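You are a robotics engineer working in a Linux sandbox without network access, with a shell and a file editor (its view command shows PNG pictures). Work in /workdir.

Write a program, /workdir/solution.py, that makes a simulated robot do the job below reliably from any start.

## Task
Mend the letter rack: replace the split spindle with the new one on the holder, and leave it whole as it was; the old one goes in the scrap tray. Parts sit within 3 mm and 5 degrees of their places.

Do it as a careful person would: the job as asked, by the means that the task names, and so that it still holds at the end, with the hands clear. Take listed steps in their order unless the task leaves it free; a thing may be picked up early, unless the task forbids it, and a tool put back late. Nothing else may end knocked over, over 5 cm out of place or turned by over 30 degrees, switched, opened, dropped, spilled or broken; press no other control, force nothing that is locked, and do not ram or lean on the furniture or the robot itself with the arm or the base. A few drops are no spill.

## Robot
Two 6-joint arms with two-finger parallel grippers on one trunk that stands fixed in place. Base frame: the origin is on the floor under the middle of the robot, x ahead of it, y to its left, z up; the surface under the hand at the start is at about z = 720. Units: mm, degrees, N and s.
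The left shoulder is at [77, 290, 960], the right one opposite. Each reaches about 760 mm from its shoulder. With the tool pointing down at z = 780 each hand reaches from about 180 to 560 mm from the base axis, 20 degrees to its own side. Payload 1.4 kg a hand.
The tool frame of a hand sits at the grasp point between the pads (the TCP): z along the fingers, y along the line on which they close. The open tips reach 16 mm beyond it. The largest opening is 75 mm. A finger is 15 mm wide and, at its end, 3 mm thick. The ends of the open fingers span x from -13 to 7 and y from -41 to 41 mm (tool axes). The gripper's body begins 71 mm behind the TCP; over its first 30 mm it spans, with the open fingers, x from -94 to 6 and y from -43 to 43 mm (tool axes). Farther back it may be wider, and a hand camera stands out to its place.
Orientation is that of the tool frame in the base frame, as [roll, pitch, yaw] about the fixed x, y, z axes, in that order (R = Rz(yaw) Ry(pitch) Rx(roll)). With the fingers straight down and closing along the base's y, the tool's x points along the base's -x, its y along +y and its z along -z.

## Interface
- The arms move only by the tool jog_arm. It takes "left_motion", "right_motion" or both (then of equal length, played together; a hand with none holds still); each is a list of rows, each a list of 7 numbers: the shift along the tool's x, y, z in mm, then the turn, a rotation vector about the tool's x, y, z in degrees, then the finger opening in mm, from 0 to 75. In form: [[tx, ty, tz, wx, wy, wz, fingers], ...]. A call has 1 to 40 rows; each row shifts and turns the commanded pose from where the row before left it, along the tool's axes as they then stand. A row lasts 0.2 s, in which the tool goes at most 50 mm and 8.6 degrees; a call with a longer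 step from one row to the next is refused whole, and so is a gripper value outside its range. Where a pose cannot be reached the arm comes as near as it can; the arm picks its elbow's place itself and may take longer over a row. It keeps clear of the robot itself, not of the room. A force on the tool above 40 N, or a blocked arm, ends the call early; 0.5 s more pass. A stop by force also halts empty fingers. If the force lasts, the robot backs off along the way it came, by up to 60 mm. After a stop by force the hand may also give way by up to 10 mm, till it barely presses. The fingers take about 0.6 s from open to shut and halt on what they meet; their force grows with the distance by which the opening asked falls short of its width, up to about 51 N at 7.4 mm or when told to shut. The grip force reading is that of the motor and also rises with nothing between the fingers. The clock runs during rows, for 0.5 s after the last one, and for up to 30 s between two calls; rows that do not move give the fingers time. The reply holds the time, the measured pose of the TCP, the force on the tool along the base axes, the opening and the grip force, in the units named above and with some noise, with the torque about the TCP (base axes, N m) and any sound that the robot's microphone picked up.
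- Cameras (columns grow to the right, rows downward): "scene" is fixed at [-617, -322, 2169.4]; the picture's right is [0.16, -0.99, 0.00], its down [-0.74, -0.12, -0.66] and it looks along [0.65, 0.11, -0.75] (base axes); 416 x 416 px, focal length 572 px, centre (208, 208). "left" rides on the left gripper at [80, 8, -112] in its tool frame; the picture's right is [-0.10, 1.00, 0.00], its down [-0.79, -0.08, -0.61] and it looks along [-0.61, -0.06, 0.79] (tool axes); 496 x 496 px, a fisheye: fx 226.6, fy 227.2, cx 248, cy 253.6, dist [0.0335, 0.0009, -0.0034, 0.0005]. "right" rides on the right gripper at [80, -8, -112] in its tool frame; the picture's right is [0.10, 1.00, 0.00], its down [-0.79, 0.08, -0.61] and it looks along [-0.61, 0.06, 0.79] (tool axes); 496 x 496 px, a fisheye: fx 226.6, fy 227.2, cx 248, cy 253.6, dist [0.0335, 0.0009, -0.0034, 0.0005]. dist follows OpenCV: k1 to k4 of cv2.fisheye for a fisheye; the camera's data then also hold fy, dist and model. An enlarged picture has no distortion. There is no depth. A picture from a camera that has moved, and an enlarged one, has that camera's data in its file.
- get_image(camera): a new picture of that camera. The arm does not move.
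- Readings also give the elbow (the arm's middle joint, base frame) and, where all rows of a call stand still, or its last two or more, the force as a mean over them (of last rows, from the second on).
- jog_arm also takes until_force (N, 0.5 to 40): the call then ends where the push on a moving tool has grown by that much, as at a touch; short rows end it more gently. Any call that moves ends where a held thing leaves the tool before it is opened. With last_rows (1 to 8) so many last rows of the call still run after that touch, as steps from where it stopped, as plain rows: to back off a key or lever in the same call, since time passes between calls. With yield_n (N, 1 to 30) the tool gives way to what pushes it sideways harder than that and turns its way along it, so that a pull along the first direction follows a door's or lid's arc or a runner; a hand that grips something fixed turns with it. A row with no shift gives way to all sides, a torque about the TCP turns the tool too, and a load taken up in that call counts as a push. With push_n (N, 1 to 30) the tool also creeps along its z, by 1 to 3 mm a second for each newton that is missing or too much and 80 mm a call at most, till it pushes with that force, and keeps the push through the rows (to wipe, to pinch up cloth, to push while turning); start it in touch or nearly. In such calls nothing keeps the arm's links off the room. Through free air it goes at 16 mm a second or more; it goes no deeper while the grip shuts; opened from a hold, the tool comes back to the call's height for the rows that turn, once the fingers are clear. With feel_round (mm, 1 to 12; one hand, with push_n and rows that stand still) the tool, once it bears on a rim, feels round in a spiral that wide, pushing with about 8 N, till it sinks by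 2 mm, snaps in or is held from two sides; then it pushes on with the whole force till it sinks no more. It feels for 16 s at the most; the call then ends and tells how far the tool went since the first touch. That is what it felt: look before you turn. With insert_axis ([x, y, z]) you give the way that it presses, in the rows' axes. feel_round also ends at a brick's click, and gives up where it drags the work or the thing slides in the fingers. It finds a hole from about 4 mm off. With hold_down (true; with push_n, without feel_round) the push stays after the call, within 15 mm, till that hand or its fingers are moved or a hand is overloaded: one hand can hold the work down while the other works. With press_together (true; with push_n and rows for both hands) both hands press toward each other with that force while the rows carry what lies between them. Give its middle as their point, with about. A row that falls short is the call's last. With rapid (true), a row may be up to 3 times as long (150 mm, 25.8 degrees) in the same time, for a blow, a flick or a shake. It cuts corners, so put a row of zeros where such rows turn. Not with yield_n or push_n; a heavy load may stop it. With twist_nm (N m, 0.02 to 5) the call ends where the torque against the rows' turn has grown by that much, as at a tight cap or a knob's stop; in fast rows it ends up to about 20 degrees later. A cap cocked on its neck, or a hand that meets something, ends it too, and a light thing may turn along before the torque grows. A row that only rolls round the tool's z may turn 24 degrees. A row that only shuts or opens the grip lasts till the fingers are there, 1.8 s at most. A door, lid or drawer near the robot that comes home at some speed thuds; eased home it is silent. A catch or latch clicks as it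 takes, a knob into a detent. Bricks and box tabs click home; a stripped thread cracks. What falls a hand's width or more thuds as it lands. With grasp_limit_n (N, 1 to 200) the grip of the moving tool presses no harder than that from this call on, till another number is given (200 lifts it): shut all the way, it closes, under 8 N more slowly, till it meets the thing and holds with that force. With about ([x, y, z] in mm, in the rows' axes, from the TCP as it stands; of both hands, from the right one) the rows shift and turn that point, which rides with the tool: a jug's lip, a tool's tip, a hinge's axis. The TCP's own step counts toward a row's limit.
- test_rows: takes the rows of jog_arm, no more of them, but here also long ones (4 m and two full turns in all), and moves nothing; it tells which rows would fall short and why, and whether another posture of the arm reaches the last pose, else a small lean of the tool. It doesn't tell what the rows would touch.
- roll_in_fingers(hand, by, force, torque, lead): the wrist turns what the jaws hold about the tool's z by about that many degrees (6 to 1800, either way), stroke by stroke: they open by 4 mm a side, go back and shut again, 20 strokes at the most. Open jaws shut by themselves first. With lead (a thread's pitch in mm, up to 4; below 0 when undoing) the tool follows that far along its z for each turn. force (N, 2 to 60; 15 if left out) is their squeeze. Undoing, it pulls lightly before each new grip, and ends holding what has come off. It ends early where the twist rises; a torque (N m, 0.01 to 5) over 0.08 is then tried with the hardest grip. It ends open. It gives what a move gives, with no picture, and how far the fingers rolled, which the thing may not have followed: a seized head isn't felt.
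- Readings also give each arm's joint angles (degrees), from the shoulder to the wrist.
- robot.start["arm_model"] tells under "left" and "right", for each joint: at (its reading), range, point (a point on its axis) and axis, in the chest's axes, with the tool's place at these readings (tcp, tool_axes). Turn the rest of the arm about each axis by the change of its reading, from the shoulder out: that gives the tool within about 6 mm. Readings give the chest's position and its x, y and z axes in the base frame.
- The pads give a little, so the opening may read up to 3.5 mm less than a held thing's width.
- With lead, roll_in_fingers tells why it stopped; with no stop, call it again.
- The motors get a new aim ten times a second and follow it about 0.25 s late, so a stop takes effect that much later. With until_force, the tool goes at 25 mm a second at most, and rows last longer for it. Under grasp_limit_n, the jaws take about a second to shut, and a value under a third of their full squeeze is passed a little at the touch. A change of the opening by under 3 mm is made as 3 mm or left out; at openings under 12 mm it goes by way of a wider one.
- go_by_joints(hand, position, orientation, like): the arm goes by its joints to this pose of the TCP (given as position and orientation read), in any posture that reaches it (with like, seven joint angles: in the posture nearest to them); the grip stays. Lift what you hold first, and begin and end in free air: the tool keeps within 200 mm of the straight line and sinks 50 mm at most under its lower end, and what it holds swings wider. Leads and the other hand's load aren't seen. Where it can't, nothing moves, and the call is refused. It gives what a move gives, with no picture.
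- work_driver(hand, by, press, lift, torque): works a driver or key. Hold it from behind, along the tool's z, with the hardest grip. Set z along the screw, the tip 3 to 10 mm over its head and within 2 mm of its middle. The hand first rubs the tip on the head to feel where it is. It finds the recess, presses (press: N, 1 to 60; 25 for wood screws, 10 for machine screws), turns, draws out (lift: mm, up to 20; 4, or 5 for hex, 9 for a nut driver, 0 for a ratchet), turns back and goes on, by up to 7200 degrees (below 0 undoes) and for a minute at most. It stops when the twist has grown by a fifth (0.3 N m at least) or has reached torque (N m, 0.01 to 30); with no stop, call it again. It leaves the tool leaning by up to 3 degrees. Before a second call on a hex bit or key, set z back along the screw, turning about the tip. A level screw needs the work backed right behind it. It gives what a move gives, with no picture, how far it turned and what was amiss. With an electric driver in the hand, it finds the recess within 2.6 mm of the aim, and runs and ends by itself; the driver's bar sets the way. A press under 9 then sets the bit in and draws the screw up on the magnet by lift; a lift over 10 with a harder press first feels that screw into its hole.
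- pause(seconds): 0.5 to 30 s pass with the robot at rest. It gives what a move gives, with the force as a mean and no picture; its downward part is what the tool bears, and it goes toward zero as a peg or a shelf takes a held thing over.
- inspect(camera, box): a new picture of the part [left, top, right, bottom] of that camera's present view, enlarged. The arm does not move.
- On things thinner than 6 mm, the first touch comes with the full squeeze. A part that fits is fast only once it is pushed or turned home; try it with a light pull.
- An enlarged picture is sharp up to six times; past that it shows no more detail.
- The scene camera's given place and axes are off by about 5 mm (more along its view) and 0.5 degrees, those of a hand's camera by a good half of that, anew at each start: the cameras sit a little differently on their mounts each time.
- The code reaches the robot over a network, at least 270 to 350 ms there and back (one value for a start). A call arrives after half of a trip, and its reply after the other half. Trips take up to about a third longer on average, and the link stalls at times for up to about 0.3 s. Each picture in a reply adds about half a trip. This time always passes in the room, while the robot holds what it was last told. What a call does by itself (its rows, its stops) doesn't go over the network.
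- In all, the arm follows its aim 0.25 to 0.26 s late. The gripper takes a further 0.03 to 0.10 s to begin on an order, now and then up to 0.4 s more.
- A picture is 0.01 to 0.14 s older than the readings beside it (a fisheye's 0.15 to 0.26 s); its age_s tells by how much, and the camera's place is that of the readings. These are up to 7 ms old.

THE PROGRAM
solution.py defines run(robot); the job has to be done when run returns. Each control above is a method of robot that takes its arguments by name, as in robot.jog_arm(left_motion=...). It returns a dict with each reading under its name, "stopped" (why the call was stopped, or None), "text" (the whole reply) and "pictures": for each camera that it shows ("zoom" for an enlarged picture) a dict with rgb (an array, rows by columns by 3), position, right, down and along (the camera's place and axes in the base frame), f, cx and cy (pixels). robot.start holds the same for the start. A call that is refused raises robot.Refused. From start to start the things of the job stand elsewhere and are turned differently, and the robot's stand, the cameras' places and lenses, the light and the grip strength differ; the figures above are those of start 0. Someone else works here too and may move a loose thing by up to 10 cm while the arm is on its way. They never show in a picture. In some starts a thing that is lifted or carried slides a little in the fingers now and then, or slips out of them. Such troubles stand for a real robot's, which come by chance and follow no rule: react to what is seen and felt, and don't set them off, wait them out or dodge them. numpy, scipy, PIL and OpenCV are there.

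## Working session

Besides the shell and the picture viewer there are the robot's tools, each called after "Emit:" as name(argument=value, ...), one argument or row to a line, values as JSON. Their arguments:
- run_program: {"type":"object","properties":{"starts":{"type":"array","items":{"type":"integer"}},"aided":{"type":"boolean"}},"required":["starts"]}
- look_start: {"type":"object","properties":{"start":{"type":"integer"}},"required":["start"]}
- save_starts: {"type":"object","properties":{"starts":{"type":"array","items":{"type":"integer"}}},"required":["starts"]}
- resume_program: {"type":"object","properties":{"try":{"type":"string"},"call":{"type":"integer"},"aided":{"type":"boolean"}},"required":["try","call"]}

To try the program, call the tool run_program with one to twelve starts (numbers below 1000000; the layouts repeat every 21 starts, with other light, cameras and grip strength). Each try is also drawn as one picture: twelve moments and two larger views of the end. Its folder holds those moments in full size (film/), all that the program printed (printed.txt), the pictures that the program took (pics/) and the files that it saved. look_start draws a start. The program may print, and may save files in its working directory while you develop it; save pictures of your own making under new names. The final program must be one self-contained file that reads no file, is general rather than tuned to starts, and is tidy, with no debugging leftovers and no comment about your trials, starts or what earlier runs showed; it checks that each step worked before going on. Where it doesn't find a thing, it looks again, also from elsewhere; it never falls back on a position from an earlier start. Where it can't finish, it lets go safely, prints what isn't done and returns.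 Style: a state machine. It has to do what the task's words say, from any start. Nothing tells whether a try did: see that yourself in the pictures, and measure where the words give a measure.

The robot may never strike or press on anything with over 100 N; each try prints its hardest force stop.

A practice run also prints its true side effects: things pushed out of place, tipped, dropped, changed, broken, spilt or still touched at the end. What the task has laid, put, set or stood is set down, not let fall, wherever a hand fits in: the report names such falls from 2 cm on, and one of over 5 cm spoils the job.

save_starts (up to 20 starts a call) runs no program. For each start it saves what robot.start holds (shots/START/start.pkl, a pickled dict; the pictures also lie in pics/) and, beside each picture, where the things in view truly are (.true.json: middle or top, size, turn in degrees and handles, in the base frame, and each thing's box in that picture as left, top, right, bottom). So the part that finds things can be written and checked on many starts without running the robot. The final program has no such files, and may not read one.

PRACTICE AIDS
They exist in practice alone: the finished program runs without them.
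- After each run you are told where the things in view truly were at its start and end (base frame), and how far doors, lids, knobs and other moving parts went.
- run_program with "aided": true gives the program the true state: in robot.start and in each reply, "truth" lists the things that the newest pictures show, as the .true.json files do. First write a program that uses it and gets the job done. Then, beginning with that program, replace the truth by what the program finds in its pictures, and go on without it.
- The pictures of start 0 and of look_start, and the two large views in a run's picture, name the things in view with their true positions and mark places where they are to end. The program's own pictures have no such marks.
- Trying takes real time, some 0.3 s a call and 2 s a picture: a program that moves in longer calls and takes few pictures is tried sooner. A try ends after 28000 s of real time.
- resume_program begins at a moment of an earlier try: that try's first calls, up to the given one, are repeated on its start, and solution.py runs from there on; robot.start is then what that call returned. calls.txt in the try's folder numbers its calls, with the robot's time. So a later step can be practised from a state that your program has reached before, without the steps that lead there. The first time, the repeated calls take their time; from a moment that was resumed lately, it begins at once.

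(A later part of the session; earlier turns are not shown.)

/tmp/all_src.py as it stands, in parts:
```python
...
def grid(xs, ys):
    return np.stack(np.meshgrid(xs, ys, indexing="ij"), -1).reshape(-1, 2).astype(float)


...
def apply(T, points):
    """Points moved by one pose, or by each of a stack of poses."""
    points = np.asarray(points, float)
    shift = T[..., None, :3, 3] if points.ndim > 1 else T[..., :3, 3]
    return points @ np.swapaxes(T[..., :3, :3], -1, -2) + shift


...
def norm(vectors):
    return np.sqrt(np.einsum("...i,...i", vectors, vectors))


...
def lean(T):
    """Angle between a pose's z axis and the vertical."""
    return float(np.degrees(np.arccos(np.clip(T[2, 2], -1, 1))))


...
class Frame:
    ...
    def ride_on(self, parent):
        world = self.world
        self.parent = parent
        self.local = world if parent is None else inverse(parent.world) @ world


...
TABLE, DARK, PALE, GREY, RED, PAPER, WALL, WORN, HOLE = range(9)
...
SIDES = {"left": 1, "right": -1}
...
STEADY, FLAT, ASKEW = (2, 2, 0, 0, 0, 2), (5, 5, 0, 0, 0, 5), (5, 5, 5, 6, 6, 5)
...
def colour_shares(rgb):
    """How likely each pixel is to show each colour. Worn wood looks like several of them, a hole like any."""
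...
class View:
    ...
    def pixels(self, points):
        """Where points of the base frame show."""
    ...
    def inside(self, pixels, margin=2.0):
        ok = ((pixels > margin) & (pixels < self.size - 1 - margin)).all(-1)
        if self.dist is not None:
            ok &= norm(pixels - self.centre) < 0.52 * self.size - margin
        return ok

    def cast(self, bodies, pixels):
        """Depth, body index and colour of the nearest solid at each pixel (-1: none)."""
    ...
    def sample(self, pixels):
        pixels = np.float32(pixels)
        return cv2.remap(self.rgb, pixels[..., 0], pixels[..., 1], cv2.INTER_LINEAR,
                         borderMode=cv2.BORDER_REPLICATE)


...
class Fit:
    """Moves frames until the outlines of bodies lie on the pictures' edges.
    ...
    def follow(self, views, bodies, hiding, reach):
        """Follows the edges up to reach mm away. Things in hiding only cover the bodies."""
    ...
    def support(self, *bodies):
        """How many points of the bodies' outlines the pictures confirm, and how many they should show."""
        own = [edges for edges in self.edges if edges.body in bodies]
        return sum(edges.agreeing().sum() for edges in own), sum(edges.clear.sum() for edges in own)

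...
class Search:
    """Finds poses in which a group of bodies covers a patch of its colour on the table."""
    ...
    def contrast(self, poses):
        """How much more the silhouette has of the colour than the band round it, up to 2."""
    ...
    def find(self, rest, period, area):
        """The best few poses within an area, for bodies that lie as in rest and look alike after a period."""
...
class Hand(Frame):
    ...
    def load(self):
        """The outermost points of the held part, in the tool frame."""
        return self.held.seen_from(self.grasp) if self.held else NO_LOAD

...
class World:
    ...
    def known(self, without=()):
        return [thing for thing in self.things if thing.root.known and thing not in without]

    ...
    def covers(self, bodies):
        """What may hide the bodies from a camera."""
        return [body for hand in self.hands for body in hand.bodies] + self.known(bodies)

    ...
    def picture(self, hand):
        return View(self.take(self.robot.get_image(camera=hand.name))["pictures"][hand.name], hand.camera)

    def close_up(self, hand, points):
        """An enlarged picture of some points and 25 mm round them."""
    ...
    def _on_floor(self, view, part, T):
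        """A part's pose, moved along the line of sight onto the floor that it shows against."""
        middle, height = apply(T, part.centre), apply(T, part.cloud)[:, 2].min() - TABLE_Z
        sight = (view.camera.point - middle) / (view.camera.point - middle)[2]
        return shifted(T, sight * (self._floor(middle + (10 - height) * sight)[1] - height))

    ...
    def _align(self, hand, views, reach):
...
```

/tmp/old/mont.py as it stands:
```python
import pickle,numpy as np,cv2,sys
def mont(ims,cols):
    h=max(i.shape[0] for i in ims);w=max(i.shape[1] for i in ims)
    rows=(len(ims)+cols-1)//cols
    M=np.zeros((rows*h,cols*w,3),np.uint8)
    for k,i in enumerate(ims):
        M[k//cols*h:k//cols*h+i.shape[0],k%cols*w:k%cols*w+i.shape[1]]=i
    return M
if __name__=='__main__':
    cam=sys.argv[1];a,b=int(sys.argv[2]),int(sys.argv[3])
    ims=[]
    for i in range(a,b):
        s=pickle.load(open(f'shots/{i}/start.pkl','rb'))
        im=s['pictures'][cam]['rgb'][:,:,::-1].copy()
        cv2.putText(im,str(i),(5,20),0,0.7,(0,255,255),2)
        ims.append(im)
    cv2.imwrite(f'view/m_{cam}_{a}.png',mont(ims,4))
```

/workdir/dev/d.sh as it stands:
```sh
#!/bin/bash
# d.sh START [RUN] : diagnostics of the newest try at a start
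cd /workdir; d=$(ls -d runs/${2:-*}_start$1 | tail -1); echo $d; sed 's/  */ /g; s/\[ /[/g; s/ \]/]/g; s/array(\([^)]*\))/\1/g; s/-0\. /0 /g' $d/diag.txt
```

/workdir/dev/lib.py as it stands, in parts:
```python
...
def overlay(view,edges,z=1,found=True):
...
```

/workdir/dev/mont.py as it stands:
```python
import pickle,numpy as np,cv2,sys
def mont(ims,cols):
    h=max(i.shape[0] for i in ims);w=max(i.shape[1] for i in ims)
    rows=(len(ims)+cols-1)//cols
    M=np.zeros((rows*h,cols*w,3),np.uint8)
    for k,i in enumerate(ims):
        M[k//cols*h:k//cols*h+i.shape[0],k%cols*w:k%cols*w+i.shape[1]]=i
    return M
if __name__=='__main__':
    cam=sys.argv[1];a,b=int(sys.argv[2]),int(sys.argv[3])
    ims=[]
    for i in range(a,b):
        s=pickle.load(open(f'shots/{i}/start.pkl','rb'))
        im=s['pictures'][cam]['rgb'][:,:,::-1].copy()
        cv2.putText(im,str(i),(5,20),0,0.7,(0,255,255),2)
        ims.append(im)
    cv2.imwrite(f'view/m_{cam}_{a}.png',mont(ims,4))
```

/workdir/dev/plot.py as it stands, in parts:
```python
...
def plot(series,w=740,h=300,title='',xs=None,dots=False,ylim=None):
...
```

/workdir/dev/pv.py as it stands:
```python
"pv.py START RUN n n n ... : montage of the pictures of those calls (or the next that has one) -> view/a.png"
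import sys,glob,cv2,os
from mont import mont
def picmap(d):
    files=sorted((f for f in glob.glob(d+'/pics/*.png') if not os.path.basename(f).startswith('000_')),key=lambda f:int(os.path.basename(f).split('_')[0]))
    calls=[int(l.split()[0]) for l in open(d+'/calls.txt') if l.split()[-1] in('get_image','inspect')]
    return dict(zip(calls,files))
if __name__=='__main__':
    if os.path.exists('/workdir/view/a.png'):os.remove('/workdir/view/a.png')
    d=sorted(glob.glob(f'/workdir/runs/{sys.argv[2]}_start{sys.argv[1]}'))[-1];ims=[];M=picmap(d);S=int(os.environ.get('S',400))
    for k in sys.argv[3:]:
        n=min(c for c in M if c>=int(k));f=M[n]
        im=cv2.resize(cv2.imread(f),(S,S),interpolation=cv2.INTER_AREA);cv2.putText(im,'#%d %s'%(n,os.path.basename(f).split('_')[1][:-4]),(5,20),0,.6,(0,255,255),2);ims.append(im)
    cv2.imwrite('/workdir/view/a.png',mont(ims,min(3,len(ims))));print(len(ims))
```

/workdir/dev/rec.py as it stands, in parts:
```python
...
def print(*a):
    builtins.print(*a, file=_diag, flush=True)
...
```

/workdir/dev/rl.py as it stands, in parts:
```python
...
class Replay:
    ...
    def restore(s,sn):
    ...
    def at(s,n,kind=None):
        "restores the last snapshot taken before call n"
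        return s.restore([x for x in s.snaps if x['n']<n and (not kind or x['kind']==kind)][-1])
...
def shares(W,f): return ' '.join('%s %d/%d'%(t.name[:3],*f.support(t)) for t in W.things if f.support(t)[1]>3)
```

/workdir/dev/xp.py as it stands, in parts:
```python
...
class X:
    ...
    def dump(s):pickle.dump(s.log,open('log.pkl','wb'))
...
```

```bash
cd /workdir; bash dev/d.sh 67 028 | cut -c1-200 | awk '/^ #(5[0-9][0-9]|60[0-9]) /||/trouble/||/^[A-Z]/' | sed -n '/#51[0-9]/,/#60[5-9]/p' | head -70; cat dev/x_rec.py 2>/dev/null | head -5; ls dev
```

```text
 #510 lower -0.3 gap 19.1 18:1.4/0.3/-3 17:1.4/0.1/-2 12:1.2/0.4/-3 12:1.0/0.2/-1 9:0.1/0.1/-2 7:0.2/0.1/-1 7:0.7/0.2/1 4:0.8/0.3/1 4:0.1/0.4/3 1:0.3/0.4/3 0:0.3/0.5/5 0:0.6/0.6/7 -1:0.1/0.0/9
 #511 push l 7 moved [0 0.7 -1.3] F [-1.7 0.6 6.6]
 #512 push l 10 moved [-0.2 0.5 -1.8] F [0.2 -0.4 10.3]
 #513 push l 12 moved [-0.7 0.3 -2.4] F [0.8 -0.5 12.]
 #514 push l 14 moved [-1.1 0.3 -2.7] F [1.6 -1.2 12.7]
 #515 push l 17 moved [-1.4 0.1 -2.6] F [0.6 -0.9 13.8]
 #516 push l 20 moved [-1.3 0.6 -2.6] F [-0.1 -0.3 13.2]
 #517 ['heard: snap']
 #517 push l 22 moved [-2.1 -0.4 -3.5] F [2.1 -1. 13.1]
 #522 look lz d[1.7 0.3 0.3] e[-1.3 1.9 -2.3 3.9 -0.2 -0.8] rac0.9 tra0.8 new0.6 rai0.9 fin0.9 fin0.8 spl0.5 spi0.7 spi0.9
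FIT_FINIAL finial
 #524 travel l t30 az0 q6 -5 room22 [300. 320. 1060.] off [0. -1.3 -0.9]
 #525 travel r t0 az179 q6 3 room12 [497. -276. 875.] off [-1.1 -2.2 1.7]
 #528 locate r finial ('0.72', 79, [490.8, -267.5, 728.4], -43, 82)
 #528 look r d[0.8 0. 0.1] e[0.3 -0.2 0.1 0.1 0.4 -1.5] rac0.9 hol0.9 new0.7 rai0.5 fin0.7(15) spi0.7 spi0.7
 trouble: the finial has moved
FIT_FINIAL finial
 #531 travel r t14 az93 q6 37 room14 [500. -278. 874.] off [-0.3 1.4 0.2]
 #532 look r d[-0.6 1.4 0.1] e[0.4 -0.3 0.2 0.2 0.3 -1.6] rac0.9 hol0.9 new0.5 rai0.4 fin0.6 spi0.7 spi0.5
 #535 look rz d[-0.2 1.5 -4.4] e[0.5 0.4 0.2 -0.2 -0.1 -1.6] rac0.8 hol0.8 fin0.6 spi0.5
 #535 settle 0 [0 -0.1 19.8] [0.1 0 0.1]
 #538 settle 2 [-0.1 0. -0.] [0.1 0.1 0.1]
 #543 lift None gap 19.5 0:0.1/0.0/-1 1:1.2/0.3/-4 3:2.1/0.6/-6 7:1.0/0.5/-5
 #545 look rz d[1.2 -1. 3.5] e[0.4 -0.1 0.1 -0.1 -0.1 -1.8] rac0.8 hol0.6 fin0.4 spi0.5 held 72/179 grip [0.9 0. 0.7] [0. 0.2 -0.1]
 #547 travel r t72 az67 q6 -34 room26 [469. -174. 872.] off [0.3 -0.9 -4.1]
 #548 look r d[0.5 -2.3 0.5] e[0.2 -0.5 0.3 0.3 0.5 -1.9] rac0.8 hol0.6 tra0.8 new0.7 rai0.6 fin0.6 fin0.5 spl0.4 spi0.7 spi0.7 held 21/39 grip [0.6 0.2 0.5] [0. 0.1 -0.1]
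 #551 look rz d[-0.6 0.9 -0.1] e[0.4 -0.7 0.3 0.6 0.9 -1.8] rac0.7 hol0.7 tra0.8 new0.7 rai0.8 fin0.8 fin0.4 spi0.8 spi0.6 held 69/170 grip [0.5 0.7 0.] [0 0.2 -0.1]
 #554 settle 3 [-0.5 0.3 24.6] [-0.3 0.2 0.]
 #565 lower 3.5 gap 19.5 23:0.7/0.5/1 20:0.8/0.6/1 17:1.8/0.7/0 16:1.5/0.3/2 15:0.6/0.2/3 12:1.1/0.3/3 8:1.5/0.4/1 5:1.2/0.4/1 4:0.9/0.3/2 3:1.4/0.6/4 -0:2.6/0.5/7
 #566 push r 4 moved [0.3 -0.5 -0.6] F [1.6 0.2 3.]
 #573 lower 3.2 gap 19.5 4:3.5/1.4/3 4:2.9/1.2/6 3:2.6/1.1/8 3:2.7/0.9/10 3:2.6/0.9/13 -0:0.9/0.0/15
 #574 push r 7 moved [-0.1 0.2 -1.] F [-0.9 -0.5 7.7]
 #575 push r 10 moved [0.1 -0.5 -1.6] F [-0.3 0.1 8.1]
 #576 push r 12 moved [-0.1 -0.2 -1.4] F [3.4 1.1 7.7]
 #577 push r 14 moved [-0.2 -1. -2.] F [0.5 0.7 8.9]
 #578 push r 17 moved [-0.4 0.9 -1.6] F [2.3 -0.1 8.]
 #579 push r 20 moved [-0.1 -0.8 -1.7] F [1.1 0. 8.6]
 #580 push r 22 moved [0. -1.3 -2.] F [0.2 0. 11.6]
 #581 push r 24 moved [-0.1 -0.8 -1.9] F [-0.2 0.2 9.2]
 #582 push r 27 moved [-0.3 0.5 -1.8] F [-0.3 -0.8 10.4]
 #583 push r 30 moved [-0.1 -0.8 -1.9] F [-0.5 1. 10.]
 #584 push r 32 moved [-0.2 -0.6 -2.] F [0.2 0.2 9.4]
 #589 look rz d[-0.1 1.3 -0.] e[0.5 -0.6 0.3 0.4 0.7 -1.8] rac0.7 hol0.7 tra0.8 new0.5 rai0.7 fin0.7 fin0.1 spl0.6 spi0.9 spi0.6
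 trouble: the finial is not to be seen in its seat
SEEK finial
 #592 travel r t0 az0 q6 97 room18 [482. -206. 909.] off [-0.9 -0.9 1.1]
 #594 look r d[1.8 -0.2 1.6] e[0.3 -0.6 0.1 0.2 0.3 -1.7] rac0.9 rai0.9 fin0.6
 #596 locate r finial ('0.80', 101, [488.5, -157.7, 747.], 48, 82)
 #596 recover finial ([497.1, -148.3, 747.7], 'in rack', [76.3, 29.4, 27.7], 'lean 82', '', None) 1s
 #598 travel r t0 az0 q6 -90 room14 [470. -118. 909.] off [-2. -1.1 0.8]
 #599 look r d[1.4 -1.2 -1.5] e[0.2 -0.4 0.1 0. 0.5 -1.7] rac0.8 hol0.8 tra0.3 rai0.7
 #600 locate r finial None
 #600 locate r finial None
 #600 recover finial False 1s
 #601 travel r t0 az0 q6 -6 room24 [358. -170. 909.] off [-1.2 2.8 -0.9]
 #602 look r d[-1.3 0.5 -0.5] e[0.5 -0.4 0.2 0.1 0.7 -1.8] rac0.9 tra0.8 rai0.5 fin0.9 spl0.4 spi0.6 spi0.7
 #604 locate r finial None
 #605 locate r finial None
base0.py
colstat.py
d.sh
e1.py
e2.py
e3.py
e4.py
e5.py
e6.py
e7.py
ed.py
f1.py
f2.py
f3.py
f4.py
judge.py
kin0.py
last.sh
layouts.py
lib.py
lk.py
mk.sh
mm.py
mont.py
only_survey.py
plot.py
pv.py
rec.py
rl.py
s.sh
shapefit.py
t_44.py
t_beam.py
t_blk.py
t_block.py
t_block2.py
t_block3.py
t_c.py
t_conf.py
t_fall.py
t_fr.py
t_hold.py
t_hold2.py
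t_hole.py
t_ik.py
t_lay.py
t_lead.py
t_leaf.py
t_looks.py
t_nom.py
t_park.py
t_plan.py
t_rail.py
t_rail_all.py
t_rconv.py
t_rsh.py
t_rv.py
t_search.py
t_split.py
t_survey.py
t_why.py
tab.py
tr.py
x_block.py
x_drop.py
xp.py
```

```bash
cd /workdir/dev; python3 - <<'E'
import pickle,glob,numpy as np
d=sorted(glob.glob('/workdir/runs/028_start67'))[-1]
st,L,sn=pickle.load(open(d+'/log.pkl','rb'));seen={}
prev=None
for n,(name,kw,r) in enumerate(L,1):
    if n>610:break
    cur=sorted((tuple(np.round(t.get('centre',t.get('top')))),t['yaw'],t.get('tilt',0)) for t in r.get('truth') or [] if t['name']=='ball finial')
    if name=='get_image' and cur and cur!=prev: print(n,[(tuple(int(x) for x in c[0]),c[1],c[2]) for c in cur]);prev=cur
E
```

```text
5 [((377, -59, 823), -48.0, 0), ((476, -169, 823), -48.0, 0)]
56 [((381, -81, 864), -48.0, 7), ((476, -169, 823), -48.0, 0)]
60 [((303, -2, 867), -47.0, 0), ((476, -169, 823), -48.0, 0)]
62 [((308, 3, 759), -46.0, 0), ((476, -169, 823), -48.0, 0)]
84 [((308, 3, 733), -46.0, 0), ((476, -169, 823), -48.0, 0)]
138 [((308, 3, 733), -46.0, 0), ((477, -169, 843), -48.0, 1)]
142 [((308, 3, 733), -46.0, 0), ((500, -276, 866), -1.0, 1)]
144 [((308, 3, 733), -46.0, 0), ((503, -278, 762), -1.0, 2)]
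168 [((308, 3, 733), -46.0, 0), ((502, -279, 733), -1.0, 0)]
489 [((308, 3, 741), -46.0, 0), ((502, -279, 733), -1.0, 0)]
493 [((375, -64, 871), -35.0, 1), ((502, -279, 733), -1.0, 0)]
495 [((378, -55, 847), -34.0, 1), ((502, -279, 733), -1.0, 0)]
521 [((378, -56, 823), -34.0, 0), ((502, -279, 733), -1.0, 0)]
544 [((378, -56, 823), -34.0, 0), ((502, -279, 740), -1.0, 1)]
548 [((378, -56, 823), -34.0, 0), ((475, -169, 866), 134.0, 81)]
550 [((378, -56, 823), -34.0, 0), ((476, -166, 851), 137.0, 82)]
588 [((378, -56, 823), -34.0, 0), ((497, -150, 748), 109.0, 76)]
```

```bash
cd /workdir/dev; cat t_rv.py; cat rec.py | head -120
```

```text
from rl import *
start,run=int(sys.argv[1]),sys.argv[2];R=Replay(start,run);W=R.W;ims=[]
for n in map(int,sys.argv[3:]):
    h,wanted,pts=R.at(n+1,'look');f=W.look(h,wanted,pts)
    vs=[]
    for e in f.edges:
        if e.view not in vs:vs.append(e.view)
    print(n,shares(W,f))
    v=vs[-1];ims+= [cv2.resize(np.uint8(np.clip(v.rgb*1.6,0,255))[:,:,::-1],(750,750)),cv2.resize(overlay(v,f.edges,2),(750,750))]
cv2.imwrite('/workdir/view/a.png',mont(ims,2))


# ---- dev: recorder and diagnostics
import pickle, time, traceback
np.set_printoptions(precision=1, suppress=True, linewidth=200)
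import builtins, sys
_diag = open('diag.txt', 'w') if 'OFFLINE' not in globals() else sys.stdout
def print(*a):
    builtins.print(*a, file=_diag, flush=True)
class Recorder:
    def __init__(s, robot):
        s._r = robot; s.start = robot.start; s.Refused = robot.Refused; s.log = []
    def __getattr__(s, name):
        def call(**kw):
            r = getattr(s._r, name)(**kw)
            s.log.append((name, kw, {**r, 'pictures': {c: {k: v for k, v in p.items() if k != 'rgb'} for c, p in r.get('pictures', {}).items()}}))
            extra = [l for l in r['text'].split('\n') if not l.startswith(('left_', 'right_', 'clock', 'chest', 'left joints', 'right joints', 'stops so far'))]
            if extra and name == 'jog_arm': print('    #%d' % len(s.log), extra)
            return r
        return call
def _wrap(cls, name, after):
    old = getattr(cls, name)
    def new(self, *a, **k):
        ctx = after(self, *a, **k); next(ctx)
        r = old(self, *a, **k)
        try: ctx.send(r)
        except StopIteration: pass
        return r
    setattr(cls, name, new)
def _n(w): return '#%d' % len(w.robot.log)
def _desc(h, T):
    q, room, _ = h.arm.solve(T); z = T[:3, 2]
    return '%s t%.0f az%.0f q6 %.0f room%.0f' % (h.name[0], np.degrees(np.arccos(min(1, -z[2]))), heading(z), q[5], room)
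_snaps = []
def _snap(w, kind, *args):
    if not hasattr(w, '_all'): w._all = list(w.things)
    frames = w._all + [h.grip for h in w.hands]
    ref = lambda x: ('thing', w._all.index(x)) if isinstance(x, Thing) else ('hand', w.hands.index(x)) if isinstance(x, Hand) else [ref(y) for y in x] if isinstance(x, list) else x
    _snaps.append(dict(n=len(w.robot.log), kind=kind, args=[ref(a) for a in args], bare=np.packbits(w.table.bare),
        things=[(frames.index(t.parent) if t.parent else None, t.local, t.known) for t in w._all], spreads=[t.spread for t in w._all],
        hands=[dict(errors=h.errors, mount=h.mount.local, grip=h.grip.local, calibrated=h.calibrated, command=h.command, opening=h.opening) for h in w.hands]))
def _state(name):
    def f(j, part):
        _snap(j.world, name, part); yield
    return f
for _s in State:
    if _s.name != 'CLEAR': _wrap(Job, _s.name.lower(), _state(_s.name))
def _recover(w, hand, thing, area):
    _snap(w, 'recover', hand, thing, area); t = time.process_time()
    r = yield
    print('    %s recover' % _n(w), thing.name, r and (thing.middle, 'in rack', apply(inverse(w.rack.world), thing.middle), 'lean %.0f' % lean(thing.world), 'askew' * (thing.spread == ASKEW), thing.parent and thing.parent.name), '%.0fs' % (time.process_time() - t))
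_wrap(World, 'recover', _recover)
def _look(w, hand, wanted, points=None):
    _snap(w, 'look', hand, wanted, points)
    p = hand.point; g = hand.grip.local; P = {t: t.point for t in w.things}
    f = yield
    out = ' '.join('%s%.1f' % (t.name[:3], f.share(t)) + ('(%.0f)' % norm(t.point - P[t]) if t.parent is None and norm(t.point - P[t]) > 2.5 else '') for t in w.things if f.support(t)[1] > 10)
    if hand.held: out += ' held %d/%d' % f.support(hand.held) + ' grip %s %s' % (hand.grip.local[:3, 3] - PADS, rotvec(hand.grip.local))
    print('    %s look %s%s d%s e%s' % (_n(w), hand.name[0], '' if points is None else 'z', hand.point - p, hand.errors), out)
_wrap(World, 'look', _look)
def _locate(w, hand, view, thing, *a):
    f = yield
    print('    %s locate %s %s' % (_n(w), hand.name[0], thing.name), f and ('%.2f' % f.share(*w.group(thing)), int(f.support(*w.group(thing))[0]), thing.point, round(heading(thing.world[:3, 0])), round(lean(thing.world))))
_wrap(World, 'locate', _locate)
def _survey(w):
    _snap(w, 'survey')
    yield
    print('    %s survey' % _n(w), [(t.name[:4], *t.point[:2].round().tolist(), round(heading(t.world[:3, 0]))) for t in w.things[:4] if t.known], [h.errors for h in w.hands])
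_wrap(World, 'survey', _survey)
def _transfer(p, part, places):
    r = yield
    print('    transfer', part.name, r and (_desc(r[0], part.world @ r[1]), 'grasp', r[1][:3, 3], round(180 - lean(r[1]))))
_wrap(Planner, 'transfer', _transfer)
def _travel(m, hand, goal):
    yield
    print('    %s travel' % _n(m.world), _desc(hand, goal), goal[:3, 3].round(), 'off', hand.point - goal[:3, 3])
_wrap(Motion, 'travel', _travel)
def _settle(m, hand, frame, goal, level=True):
    n = len(m.world.robot.log)
    yield
    print('    %s settle %d' % (_n(m.world), len(m.world.robot.log) - n), frame.point - goal[:3, 3], rotvec(frame.world @ inverse(goal)))
_wrap(Motion, 'settle', _settle)
_trace = []
def _steer(m, hand, frame, goal, rise=None):
    yield
    _trace.append('%.0f:%.1f/%.1f/%.0f' % (frame.point[2] - goal[2, 3], norm((frame.point - goal[:3, 3])[:2]), turn_between(goal, frame.world), hand.lag))
_wrap(Motion, 'steer', _steer)
def _guided(tag):
    def f(m, hand, *a):
        del _trace[:]
        r = yield
        print('    %s %s' % (_n(m.world), tag), r and '%.1f' % r, 'gap', hand.gap, ' '.join(_trace))
    return f
_wrap(Motion, 'lower', _guided('lower')); _wrap(Motion, 'lift', _guided('lift'))
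def _press(m, forces):
    yield
    print('    %s push' % _n(m.world), *['%s %.0f moved %s F %s' % (p.hand.name[0], f, p.hand.read[:3, 3] - p.commands([0.])[0][:3, 3], np.array(m.world.robot.log[-1][2][p.hand.name + '_wrist_force'])) for p, f in list(forces.items())[::-1]])
_wrap(Motion, 'press', _press)
def _run(robot): Job(robot).run()
def run(robot):
    rec = Recorder(robot); t0 = time.process_time()
    try: _run(rec)
    except Exception: print(traceback.format_exc()); builtins.print('CRASH')
    finally:
        print('calls', len(rec.log), 'cpu %.0f' % (time.process_time() - t0), 'clock', max([r.get('clock', 0) for _, _, r in rec.log] + [0]))
        if 'OFFLINE' not in globals(): pickle.dump((robot.start, rec.log, _snaps), open('log.pkl', 'wb'))
```

```bash
cd /workdir/dev; cat lib.py; cat > t_67.py <<'E'
from rl import *
R=Replay(67,'028');W=R.W;ims=[]
h,wanted,pts=R.at(527,'look');fin=wanted[0]
print(fin.point,lean(fin.world))
v=W.picture(h)
f=W._align(h,[v],8);print(shares(W,f),fin.point)
o=overlay(v,f.edges,4)
c=(v.pixels(fin.middle)*4).astype(int);ims.append(cv2.resize(o[c[1]-150:c[1]+150,c[0]-150:c[0]+150],(600,600)))
z=W.close_up(h,apply(fin.world,fin.cloud))
f=Fit({fin:FLAT}).follow([z],[fin],W.covers([fin]),6);print(shares(W,f),fin.point)
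ims.append(cv2.resize(overlay(z,f.edges,2),(600,600)))
cv2.imwrite('/workdir/view/a.png',mont(ims,2))
E
python3 t_67.py
```

```text
import glob,pickle,json,sys,os
_src=''.join(open(f).read() for f in sorted(glob.glob('/workdir/src/*.py')))
open('/tmp/all_src.py','w').write(_src)
exec(compile(_src,'/tmp/all_src.py','exec'))
np.set_printoptions(precision=2,suppress=True,linewidth=170)
from mont import mont
def flat_pose(p,yaw):return pose(p,rot([0,0,yaw]))
def readpose(r,h): return pose(r[h+'_position'],Rotation.from_euler('xyz',r[h+'_orientation'],degrees=True).as_matrix())
def things(i):
    th={}
    for c in ['scene','left','right']:
        for t in json.load(open(f'/workdir/shots/{i}/pics/000_{c}.true.json'))['things']:
            th[(t['name'],tuple(t.get('centre',t.get('top'))))]=t
    return list(th.values())
def start(i): return pickle.load(open(f'/workdir/shots/{i}/start.pkl','rb'))
def true_bodies(th):
    g=lambda n:[t for t in th if t['name']==n]
    t=g('split spindle')[0];fs=[np.array(f['centre']) for f in g('ball finial')]
    rack=Body('rack',rack_solids(),flat_pose([*t['centre'][:2],720],t['yaw']))
    B=[rack,Body('rail',rail_solids(),pose([0,0,RAIL_FOOT]),rack)]
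    for x in (-1,0,1):B.append(Body('sp%d'%x,[Turned(SPINDLE,PALE if x else GREY)],pose([x*PITCH,0,SPINDLE_FOOT]),rack))
    for x in (-1,1):B.append(Body('fin%d'%x,[Turned(FINIAL,PALE)],pose([x*POST_X,0,FINIAL_FOOT]),rack))
    if g('holder'):
        t=g('holder')[0];h=Body('holder',holder_solids(),flat_pose([*t['centre'][:2],720],t['yaw']))
        B+=[h,Body('new',[Turned(SPINDLE,PALE)],pose([0,0,HOLDER_FOOT]),h)]
    if g('scrap tray'):
        t=g('scrap tray')[0];B.append(Body('tray',tray_solids(),flat_pose([*t['centre'][:2],720],t['yaw'])))
    if g('letter rack leaflet'):
        t=g('letter rack leaflet')[0];B.append(Body('leaflet',leaflet_solids(),flat_pose([*t['centre'][:2],720],t['yaw'])))
    return {b.name:b for b in B}
def overlay(view,edges,z=1,found=True):
    im=cv2.resize(np.uint8(np.clip(view.rgb,0,255))[:,:,::-1],None,fx=z,fy=z,interpolation=cv2.INTER_CUBIC).copy()
    for e in edges:
        if e.view is not view:continue
        px=view.pixels(apply(e.body.world,e.points));ag=e.agreeing()
        for p,a,c,w in zip(px,ag,e.clear,e.weight):
            q=np.round((p+.5)*z-.5).astype(int)
            if 0<=q[0]<im.shape[1] and 0<=q[1]<im.shape[0]:
                im[q[1]:q[1]+(z>1)+1,q[0]:q[0]+(z>1)+1]=(0,255,0) if a else ((255,0,255) if c else (255,200,0))
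    return im
[ 499.95 -275.74  720.  ] 0.0
rac 143/152 hol 38/39 new 16/20 rai 17/28 fin 9/21 spi 18/22 spi 19/23 [ 499.8  -277.02  720.  ]
fin 97/97 [ 500.1  -277.71  720.  ]
```

View /workdir/view/a.png

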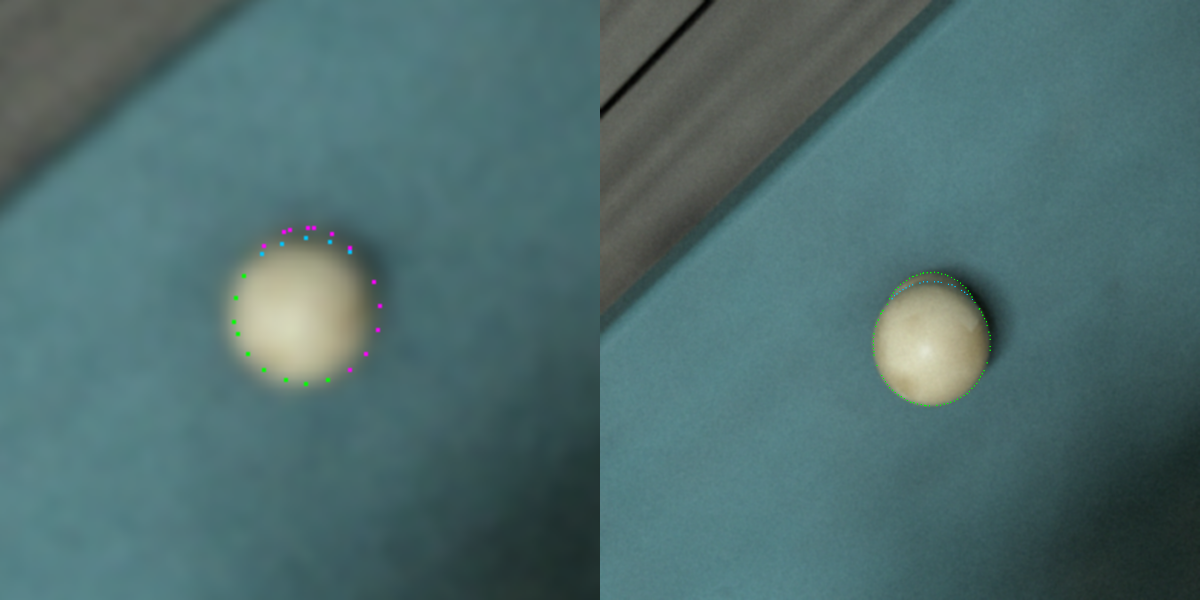

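```bash
cd /workdir/dev; cat > t_67.py <<'E'
from rl import *
R=Replay(67,'028');W=R.W;ims=[]
for n in map(int,sys.argv[1:]):
    h,fin,area=R.at(n,'recover')
    fin.ride_on(None)
    v=W.picture(h)
    s=Search(v,[fin],W.covers([fin]))
    true=np.array([497,-150,748.])
    c=v.pixels(true).astype(int);print(n,c,norm(true-v.camera.point))
    cut=lambda im,k=1:cv2.resize(im[max(c[1]-40,0)*k:(c[1]+40)*k,max(c[0]-40,0)*k:(c[0]+40)*k],(400,400),interpolation=cv2.INTER_CUBIC)
    ims.append(cut(np.uint8(v.rgb)[:,:,::-1]));ims.append(cv2.cvtColor(cut(np.uint8(127+127*s.odds)),cv2.COLOR_GRAY2BGR))
    E=[]
    for rest,period in fin.rests:
        for T in s.find(rest,period,area):
            T2=W._on_floor(v,fin,T);fin.local=T2
            f=Fit({fin:(10,10,3,0,0,8)}).follow([v],[fin],W.covers([fin]),4)
            print('  ',apply(T,fin.centre),apply(T2,fin.centre),round(lean(T)),s.contrast(T[None]),f.support(fin),fin.middle)
            if norm(fin.middle-true)<25:E=f.edges;keep=fin.local
    if E:fin.local=keep
    ims.append(cut(overlay(v,E,5),5))
cv2.imwrite('/workdir/view/a.png',mont(ims,3))
E
python3 t_67.py 601 660 690
```

```text
601 [245 135] 273.3300343641067
   [ 526.35 -112.17  732.8 ] [ 526.35 -112.17  732.8 ] 0 [0.65] (0, 0) [ 523.53 -114.33  732.73]
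   [510.51 -88.91 732.8 ] [510.51 -88.91 732.8 ] 0 [0.59] (np.int64(2), np.int64(6)) [509.47 -90.7  732.74]
   [490.61 -63.11 732.8 ] [490.61 -63.11 732.8 ] 0 [0.56] (np.int64(1), np.int64(6)) [488.58 -62.84 732.82]
   [ 524.98 -109.36  730.11] [ 524.98 -109.36  730.11] 82 [0.77] (0, 0) [ 522.5  -110.41  730.07]
   [511.85 -89.95 730.11] [511.85 -89.95 730.11] 82 [0.68] (0, 0) [509.06 -92.35 730.04]
   [511.31 -88.76 730.11] [511.31 -88.76 730.11] 82 [0.68] (0, 0) [508.27 -91.1  730.04]
   [ 524.29 -107.91  730.11] [ 524.29 -107.91  730.11] 82 [0.72] (0, 0) [ 520.69 -109.48  730.06]
660 [246 132] 272.26207081534454
   [ 526.42 -112.28  732.8 ] [ 526.42 -112.28  732.8 ] 0 [0.65] (0, 0) [ 523.81 -114.76  732.73]
   [488.33 -61.61 732.8 ] [488.33 -61.61 732.8 ] 0 [0.56] (np.int64(2), np.int64(2)) [485.8  -64.79 732.69]
   [502.58 -80.33 732.8 ] [502.58 -80.33 732.8 ] 0 [0.55] (0, 0) [499.38 -82.15 732.75]
   [ 525.14 -109.28  730.11] [ 525.14 -109.28  730.11] 82 [0.75] (0, 0) [ 522.36 -111.06  730.06]
   [ 524.38 -108.06  730.11] [ 524.38 -108.06  730.11] 82 [0.69] (np.int64(5), np.int64(5)) [ 521.4  -109.23  730.07]
   [511.26 -89.76 730.11] [511.26 -89.76 730.11] 82 [0.67] (0, 0) [508.45 -92.05 730.05]
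   [ 523.97 -107.51  730.11] [ 523.97 -107.51  730.11] 82 [0.7] (0, 0) [ 520.66 -109.09  730.06]
690 [295 106] 319.57562654112775
   [ 474.79 -178.62  732.8 ] [ 469.7  -184.73  750.4 ] 0 [0.59] (np.int64(10), np.int64(24)) [ 469.19 -183.62  750.43]
   [ 510.04 -356.62  732.8 ] [ 510.04 -356.62  732.8 ] 0 [0.51] (np.int64(10), np.int64(24)) [ 511.23 -356.26  732.84]
   [ 458.   -158.96  732.8 ] [ 453.95 -166.27  750.4 ] 0 [0.45] (np.int64(10), np.int64(25)) [ 453.94 -164.01  750.49]
   [ 471.39 -175.81  730.11] [ 466.56 -182.03  747.71] 82 [0.61] (np.int64(8), np.int64(24)) [ 467.29 -179.33  747.83]
   [ 477.28 -175.93  730.11] [ 472.1  -182.14  747.71] 82 [0.58] (np.int64(11), np.int64(23)) [ 472.07 -181.39  747.73]
   [ 474.22 -177.38  730.11] [ 469.22 -183.5   747.71] 82 [0.56] (np.int64(11), np.int64(21)) [ 469.79 -182.63  747.74]
   [ 473.   -176.86  730.11] [ 468.07 -183.02  747.71] 82 [0.63] (np.int64(4), np.int64(24)) [ 467.12 -181.62  747.73]
```

View /workdir/view/a.png

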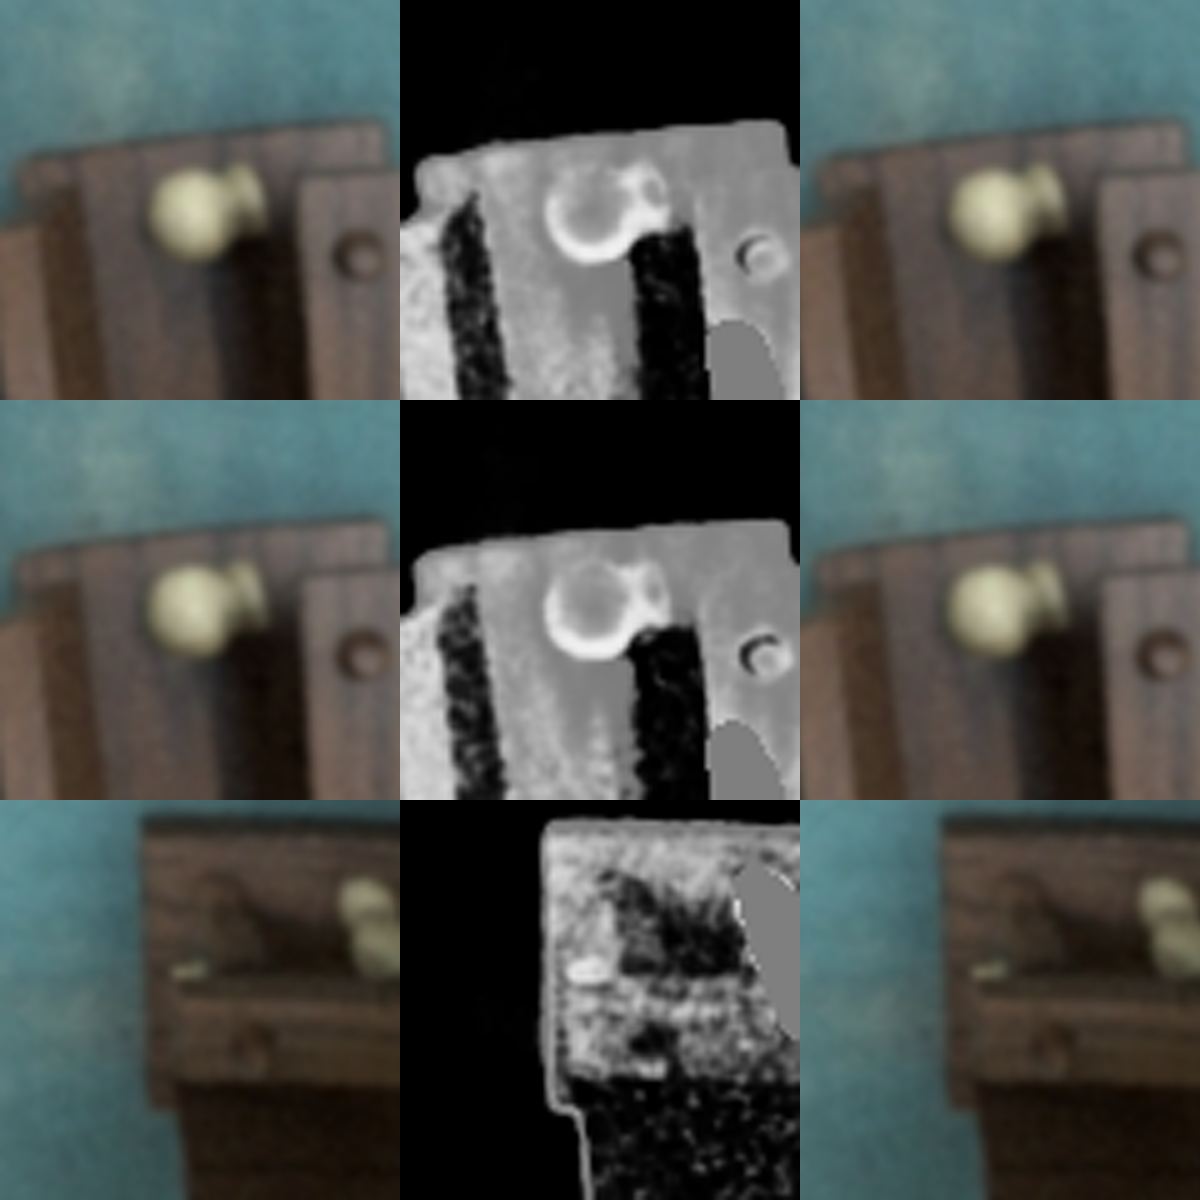

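```bash
cd /workdir/dev; cat > t_cast.py <<'E'
from rl import *
def feats(rgb):
    logs=np.log(rgb+2.0);return np.stack([logs[...,0]-logs[...,1],logs[...,2]-logs[...,1],logs.mean(-1)],-1)
out=[]
for run,starts in (('027',range(46,58)),('028',range(58,70))):
  for st in starts:
    R=Replay(st,run);W=R.W;acc={}
    looks=[x for x in R.snaps if x['kind']=='look']
    for k in range(1,len(looks)-1,3):
        R.restore(looks[k]);h=W.hands[looks[k]['args'][0][1]];v=W.picture(h)
        px=grid(range(4,496,5),range(4,496,5)).astype(float);px=px[v.inside(px,30)]
        B=W.known()+[b for hh in W.hands for b in hh.bodies]
        cs=np.array([v.cast(B,px+o)[2] for o in ((0,0),(3,0),(-3,0),(0,3),(0,-3))]);c=np.where((cs==cs[0]).all(0),cs[0],-2)
        f=feats(v.sample(px[None]))[0];sh=colour_shares(v.sample(px[None]))[0]
        for name,m in(('tab',(c==-1)&(sh[:,TABLE]>0.7)),('dark',c==DARK),('pale',c==PALE),('grey',c==GREY),('red',c==RED),('worn',c==WORN)):
            acc.setdefault((h.name,name),[]).append(f[m])
    for hn in SIDES:
        row={n:np.concatenate(acc[hn,n]) for n in('tab','dark','pale','grey','red','worn') if (hn,n) in acc}
        out.append((st,hn,row))
        if row:print(st,hn[0],*['%s %s'%(n,np.median(r,0)) for n,r in row.items() if len(r) and n in('tab','dark','pale','grey')],flush=True)
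pickle.dump(out,open('/tmp/cast.pkl','wb'))
E
time python3 t_cast.py
```

```text
46 l tab [-0.32 -0.02  4.62] dark [ 0.27 -0.26  3.95] pale [ 0.09 -0.32  4.75] grey [-0.02 -0.03  4.1 ]
46 r tab [-0.36  0.01  4.46] dark [ 0.28 -0.28  3.72] pale [ 0.07 -0.29  4.84] grey [-0.05 -0.02  3.8 ]
47 l tab [-0.24 -0.08  4.42] dark [ 0.37 -0.37  3.64] pale [ 0.16 -0.34  4.63] grey [ 0.07 -0.08  3.86]
47 r tab [-0.26 -0.07  4.24] dark [ 0.32 -0.33  3.59] pale [ 0.16 -0.35  4.66] grey [ 0.04 -0.05  3.84]
48 l tab [-0.28 -0.02  4.62] dark [ 0.33 -0.26  3.98] pale [ 0.11 -0.25  4.89] grey [ 0.02 -0.02  4.04]
48 r tab [-0.28 -0.    4.61] dark [ 0.34 -0.3   4.06] pale [ 0.11 -0.24  5.02] grey [0.01 0.01 4.05]
49 l tab [-0.29 -0.02  4.46] dark [ 0.31 -0.28  3.71] pale [ 0.1  -0.29  4.61] grey [-0.   -0.04  3.66]
49 r tab [-0.29 -0.03  4.51] dark [ 0.33 -0.32  3.81] pale [ 0.12 -0.34  4.79] grey [-0.01 -0.03  3.8 ]
50 l tab [-0.29 -0.05  4.25] dark [ 0.32 -0.33  3.38] pale [ 0.14 -0.37  4.1 ] grey [ 0.06 -0.15  3.35]
50 r tab [-0.32 -0.04  4.43] dark [ 0.33 -0.41  3.34] pale [ 0.11 -0.37  4.69] grey [-0.01 -0.09  3.62]
51 l tab [-0.32 -0.04  4.2 ] dark [ 0.27 -0.29  3.45] pale [ 0.1  -0.36  4.08] grey [ 0.   -0.14  3.16]
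51 r tab [-0.28 -0.05  4.4 ] dark [ 0.36 -0.4   3.52] pale [ 0.13 -0.38  4.77] grey [ 0.03 -0.16  3.32]
52 l tab [-0.27 -0.01  4.53] dark [ 0.31 -0.26  3.82] pale [ 0.13 -0.3   4.49] grey [ 0.05 -0.09  3.62]
52 r tab [-0.35  0.03  4.62] dark [ 0.26 -0.25  3.83] pale [ 0.06 -0.27  4.88] grey [-0.06 -0.01  3.75]
53 l tab [-0.34 -0.05  4.58] dark [ 0.28 -0.33  3.91] pale [ 0.09 -0.35  4.85] grey [-0.05 -0.06  3.69]
53 r tab [-0.33 -0.03  4.44] dark [ 0.28 -0.29  3.88] pale [ 0.09 -0.29  4.81] grey [-0.04 -0.01  3.81]
54 l tab [-0.3  -0.06  4.14] dark [ 0.31 -0.33  3.15] pale [ 0.12 -0.35  4.01] grey [-0.   -0.1   3.22]
54 r tab [-0.3  -0.05  4.26] dark [ 0.31 -0.31  3.57] pale [ 0.14 -0.36  4.57] grey [ 0.01 -0.1   3.28]
55 l tab [-0.3  -0.02  4.69] dark [ 0.22 -0.23  3.7 ] pale [ 0.09 -0.31  4.23] grey [ 0.02 -0.12  3.32]
55 r tab [-0.35 -0.01  4.61] dark [ 0.26 -0.28  3.52] pale [ 0.07 -0.31  4.67] grey [-0.05 -0.09  3.16]
56 l tab [-0.29 -0.01  4.82] dark [ 0.3  -0.27  4.06] pale [ 0.09 -0.25  4.85] grey [-0.01 -0.03  3.99]
56 r tab [-0.31 -0.    4.78] dark [ 0.28 -0.23  4.15] pale [ 0.09 -0.27  5.02] grey [-0.02  0.    4.14]
57 l tab [-0.32 -0.02  4.51] dark [ 0.26 -0.27  3.88] pale [ 0.08 -0.29  4.6 ] grey [-0.04 -0.01  3.97]
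57 r tab [-0.32 -0.02  4.42] dark [ 0.24 -0.24  3.72] pale [ 0.09 -0.32  4.58] grey [-0.05 -0.    3.85]
58 l tab [-0.42  0.01  4.38] dark [ 0.21 -0.29  3.77] pale [ 0.01 -0.28  4.66] grey [-0.1  -0.01  3.85]
58 r tab [-0.33 -0.01  4.27] dark [ 0.31 -0.3   3.7 ] pale [ 0.1  -0.33  4.57] grey [-0.   -0.05  3.78]
59 l tab [-0.28 -0.04  4.54] dark [ 0.29 -0.23  4.05] pale [ 0.14 -0.36  4.71] grey [ 0.02 -0.09  3.69]
59 r tab [-0.29 -0.03  4.7 ] dark [ 0.3  -0.28  3.95] pale [ 0.11 -0.31  4.9 ] grey [-0.   -0.06  3.82]
60 l tab [-0.31 -0.02  4.38] dark [ 0.32 -0.32  3.53] pale [ 0.09 -0.26  4.44] grey [-0.02 -0.02  3.67]
60 r tab [-0.32 -0.03  4.4 ] dark [ 0.28 -0.34  3.66] pale [ 0.06 -0.24  4.64] grey [-0.05 -0.03  3.56]
61 l tab [-0.27 -0.03  4.55] dark [ 0.32 -0.29  3.69] pale [ 0.14 -0.31  4.69] grey [ 0.05 -0.07  3.86]
61 r tab [-0.3  -0.    4.66] dark [ 0.32 -0.29  4.09] pale [ 0.1  -0.3   4.99] grey [-0.   -0.03  3.86]
62 l tab [-0.34  0.    4.5 ] dark [ 0.27 -0.27  3.57] pale [ 0.07 -0.29  4.53] grey [-0.04 -0.03  3.46]
62 r tab [-0.35  0.01  4.56] dark [ 0.27 -0.29  3.78] pale [ 0.05 -0.25  4.62] grey [-0.09 -0.01  3.51]
63 l tab [-0.32 -0.03  4.44] dark [ 0.28 -0.32  3.74] pale [ 0.08 -0.31  4.69] grey [-0.02 -0.04  4.  ]
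63 r tab [-0.35 -0.01  4.44] dark [ 0.24 -0.25  3.83] pale [ 0.06 -0.28  4.85] grey [-0.05 -0.04  3.92]
64 l tab [-0.39  0.05  4.25] dark [ 0.26 -0.25  3.55] pale [ 0.03 -0.18  4.43] grey [-0.07  0.08  3.87]
64 r tab [-0.34  0.02  4.35] dark [ 0.29 -0.26  3.67] pale [ 0.09 -0.28  4.76] grey [-0.03  0.03  3.82]
65 l tab [-0.29 -0.06  4.51] dark [ 0.28 -0.29  3.61] pale [ 0.12 -0.34  4.39] grey [ 0.03 -0.14  3.39]
65 r tab [-0.32 -0.05  4.82] dark [ 0.3  -0.34  3.9 ] pale [ 0.09 -0.32  5.02] grey [-0.   -0.09  3.85]
66 l tab [-0.24 -0.09  4.28] dark [ 0.34 -0.35  3.56] pale [ 0.17 -0.37  4.03] grey [ 0.07 -0.11  3.44]
66 r tab [-0.26 -0.07  4.52] dark [ 0.36 -0.39  3.75] pale [ 0.15 -0.38  4.82] grey [ 0.03 -0.09  3.81]
67 l tab [-0.36  0.01  4.73] dark [ 0.17 -0.18  3.92] pale [ 0.06 -0.3   4.44] grey [-0.07 -0.03  3.7 ]
67 r tab [-0.38  0.02  4.63] dark [ 0.22 -0.24  3.64] pale [ 0.05 -0.29  4.76] grey [-0.08 -0.06  3.48]
68 l tab [-0.36 -0.02  4.41] dark [ 0.23 -0.28  3.7 ] pale [ 0.03 -0.28  4.65] grey [-0.08 -0.03  3.77]
68 r tab [-0.36 -0.01  4.49] dark [ 0.18 -0.2   4.02] pale [ 0.07 -0.32  4.85] grey [-0.08 -0.03  3.78]
69 l tab [-0.33 -0.04  4.58] dark [ 0.27 -0.3   3.85] pale [ 0.06 -0.28  4.81] grey [-0.04 -0.05  3.94]
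69 r tab [-0.33 -0.03  4.57] dark [ 0.27 -0.33  3.97] pale [ 0.06 -0.29  4.83] grey [-0.06 -0.03  3.89]
real	1m33.506s
user	1m29.940s
sys	0m0.584s
```

```bash
cd /workdir/dev; cat > t_cast2.py <<'E'
from lib import *
import matplotlib; matplotlib.use('Agg'); import matplotlib.pyplot as plt
out=pickle.load(open('/tmp/cast.pkl','rb'));D={}
for st,hn,row in out:
    if not row:continue
    off=np.median(row['tab'],0)-[-0.30,-0.03,4.5]
    for n,r in row.items():
        if len(r):D.setdefault(n,[]).append((r-off*[1,1,0])[np.random.randint(len(r),size=min(len(r),600))])
D={n:np.concatenate(r) for n,r in D.items()}
for n,r in D.items():print(n,len(r),np.percentile(r,[5,25,50,75,95],axis=0).T.round(2).tolist())
fig,ax=plt.subplots(1,3,figsize=(15,5.5))
for (n,r),c in zip(D.items(),['teal','brown','gold','grey','red','blue']):
    r=r[np.random.randint(len(r),size=2500)]
    for a,(i,j) in zip(ax,((0,1),(0,2),(1,2))):a.plot(r[:,i],r[:,j],'.',ms=1.5,color=c,label=n)
ax[0].set_xlim(-.6,1.2);ax[0].set_ylim(-.9,.4);ax[1].set_xlim(-.6,1.2);ax[2].set_xlim(-.9,.4);ax[0].legend();plt.tight_layout();plt.savefig('/workdir/view/a.png',dpi=90)
E
python3 t_cast2.py
```

```text
Traceback (most recent call last):
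  File "/workdir/dev/t_cast2.py", line 2, in <module>
    import matplotlib; matplotlib.use('Agg'); import matplotlib.pyplot as plt
    ^^^^^^^^^^^^^^^^^
ModuleNotFoundError: No module named 'matplotlib'
```

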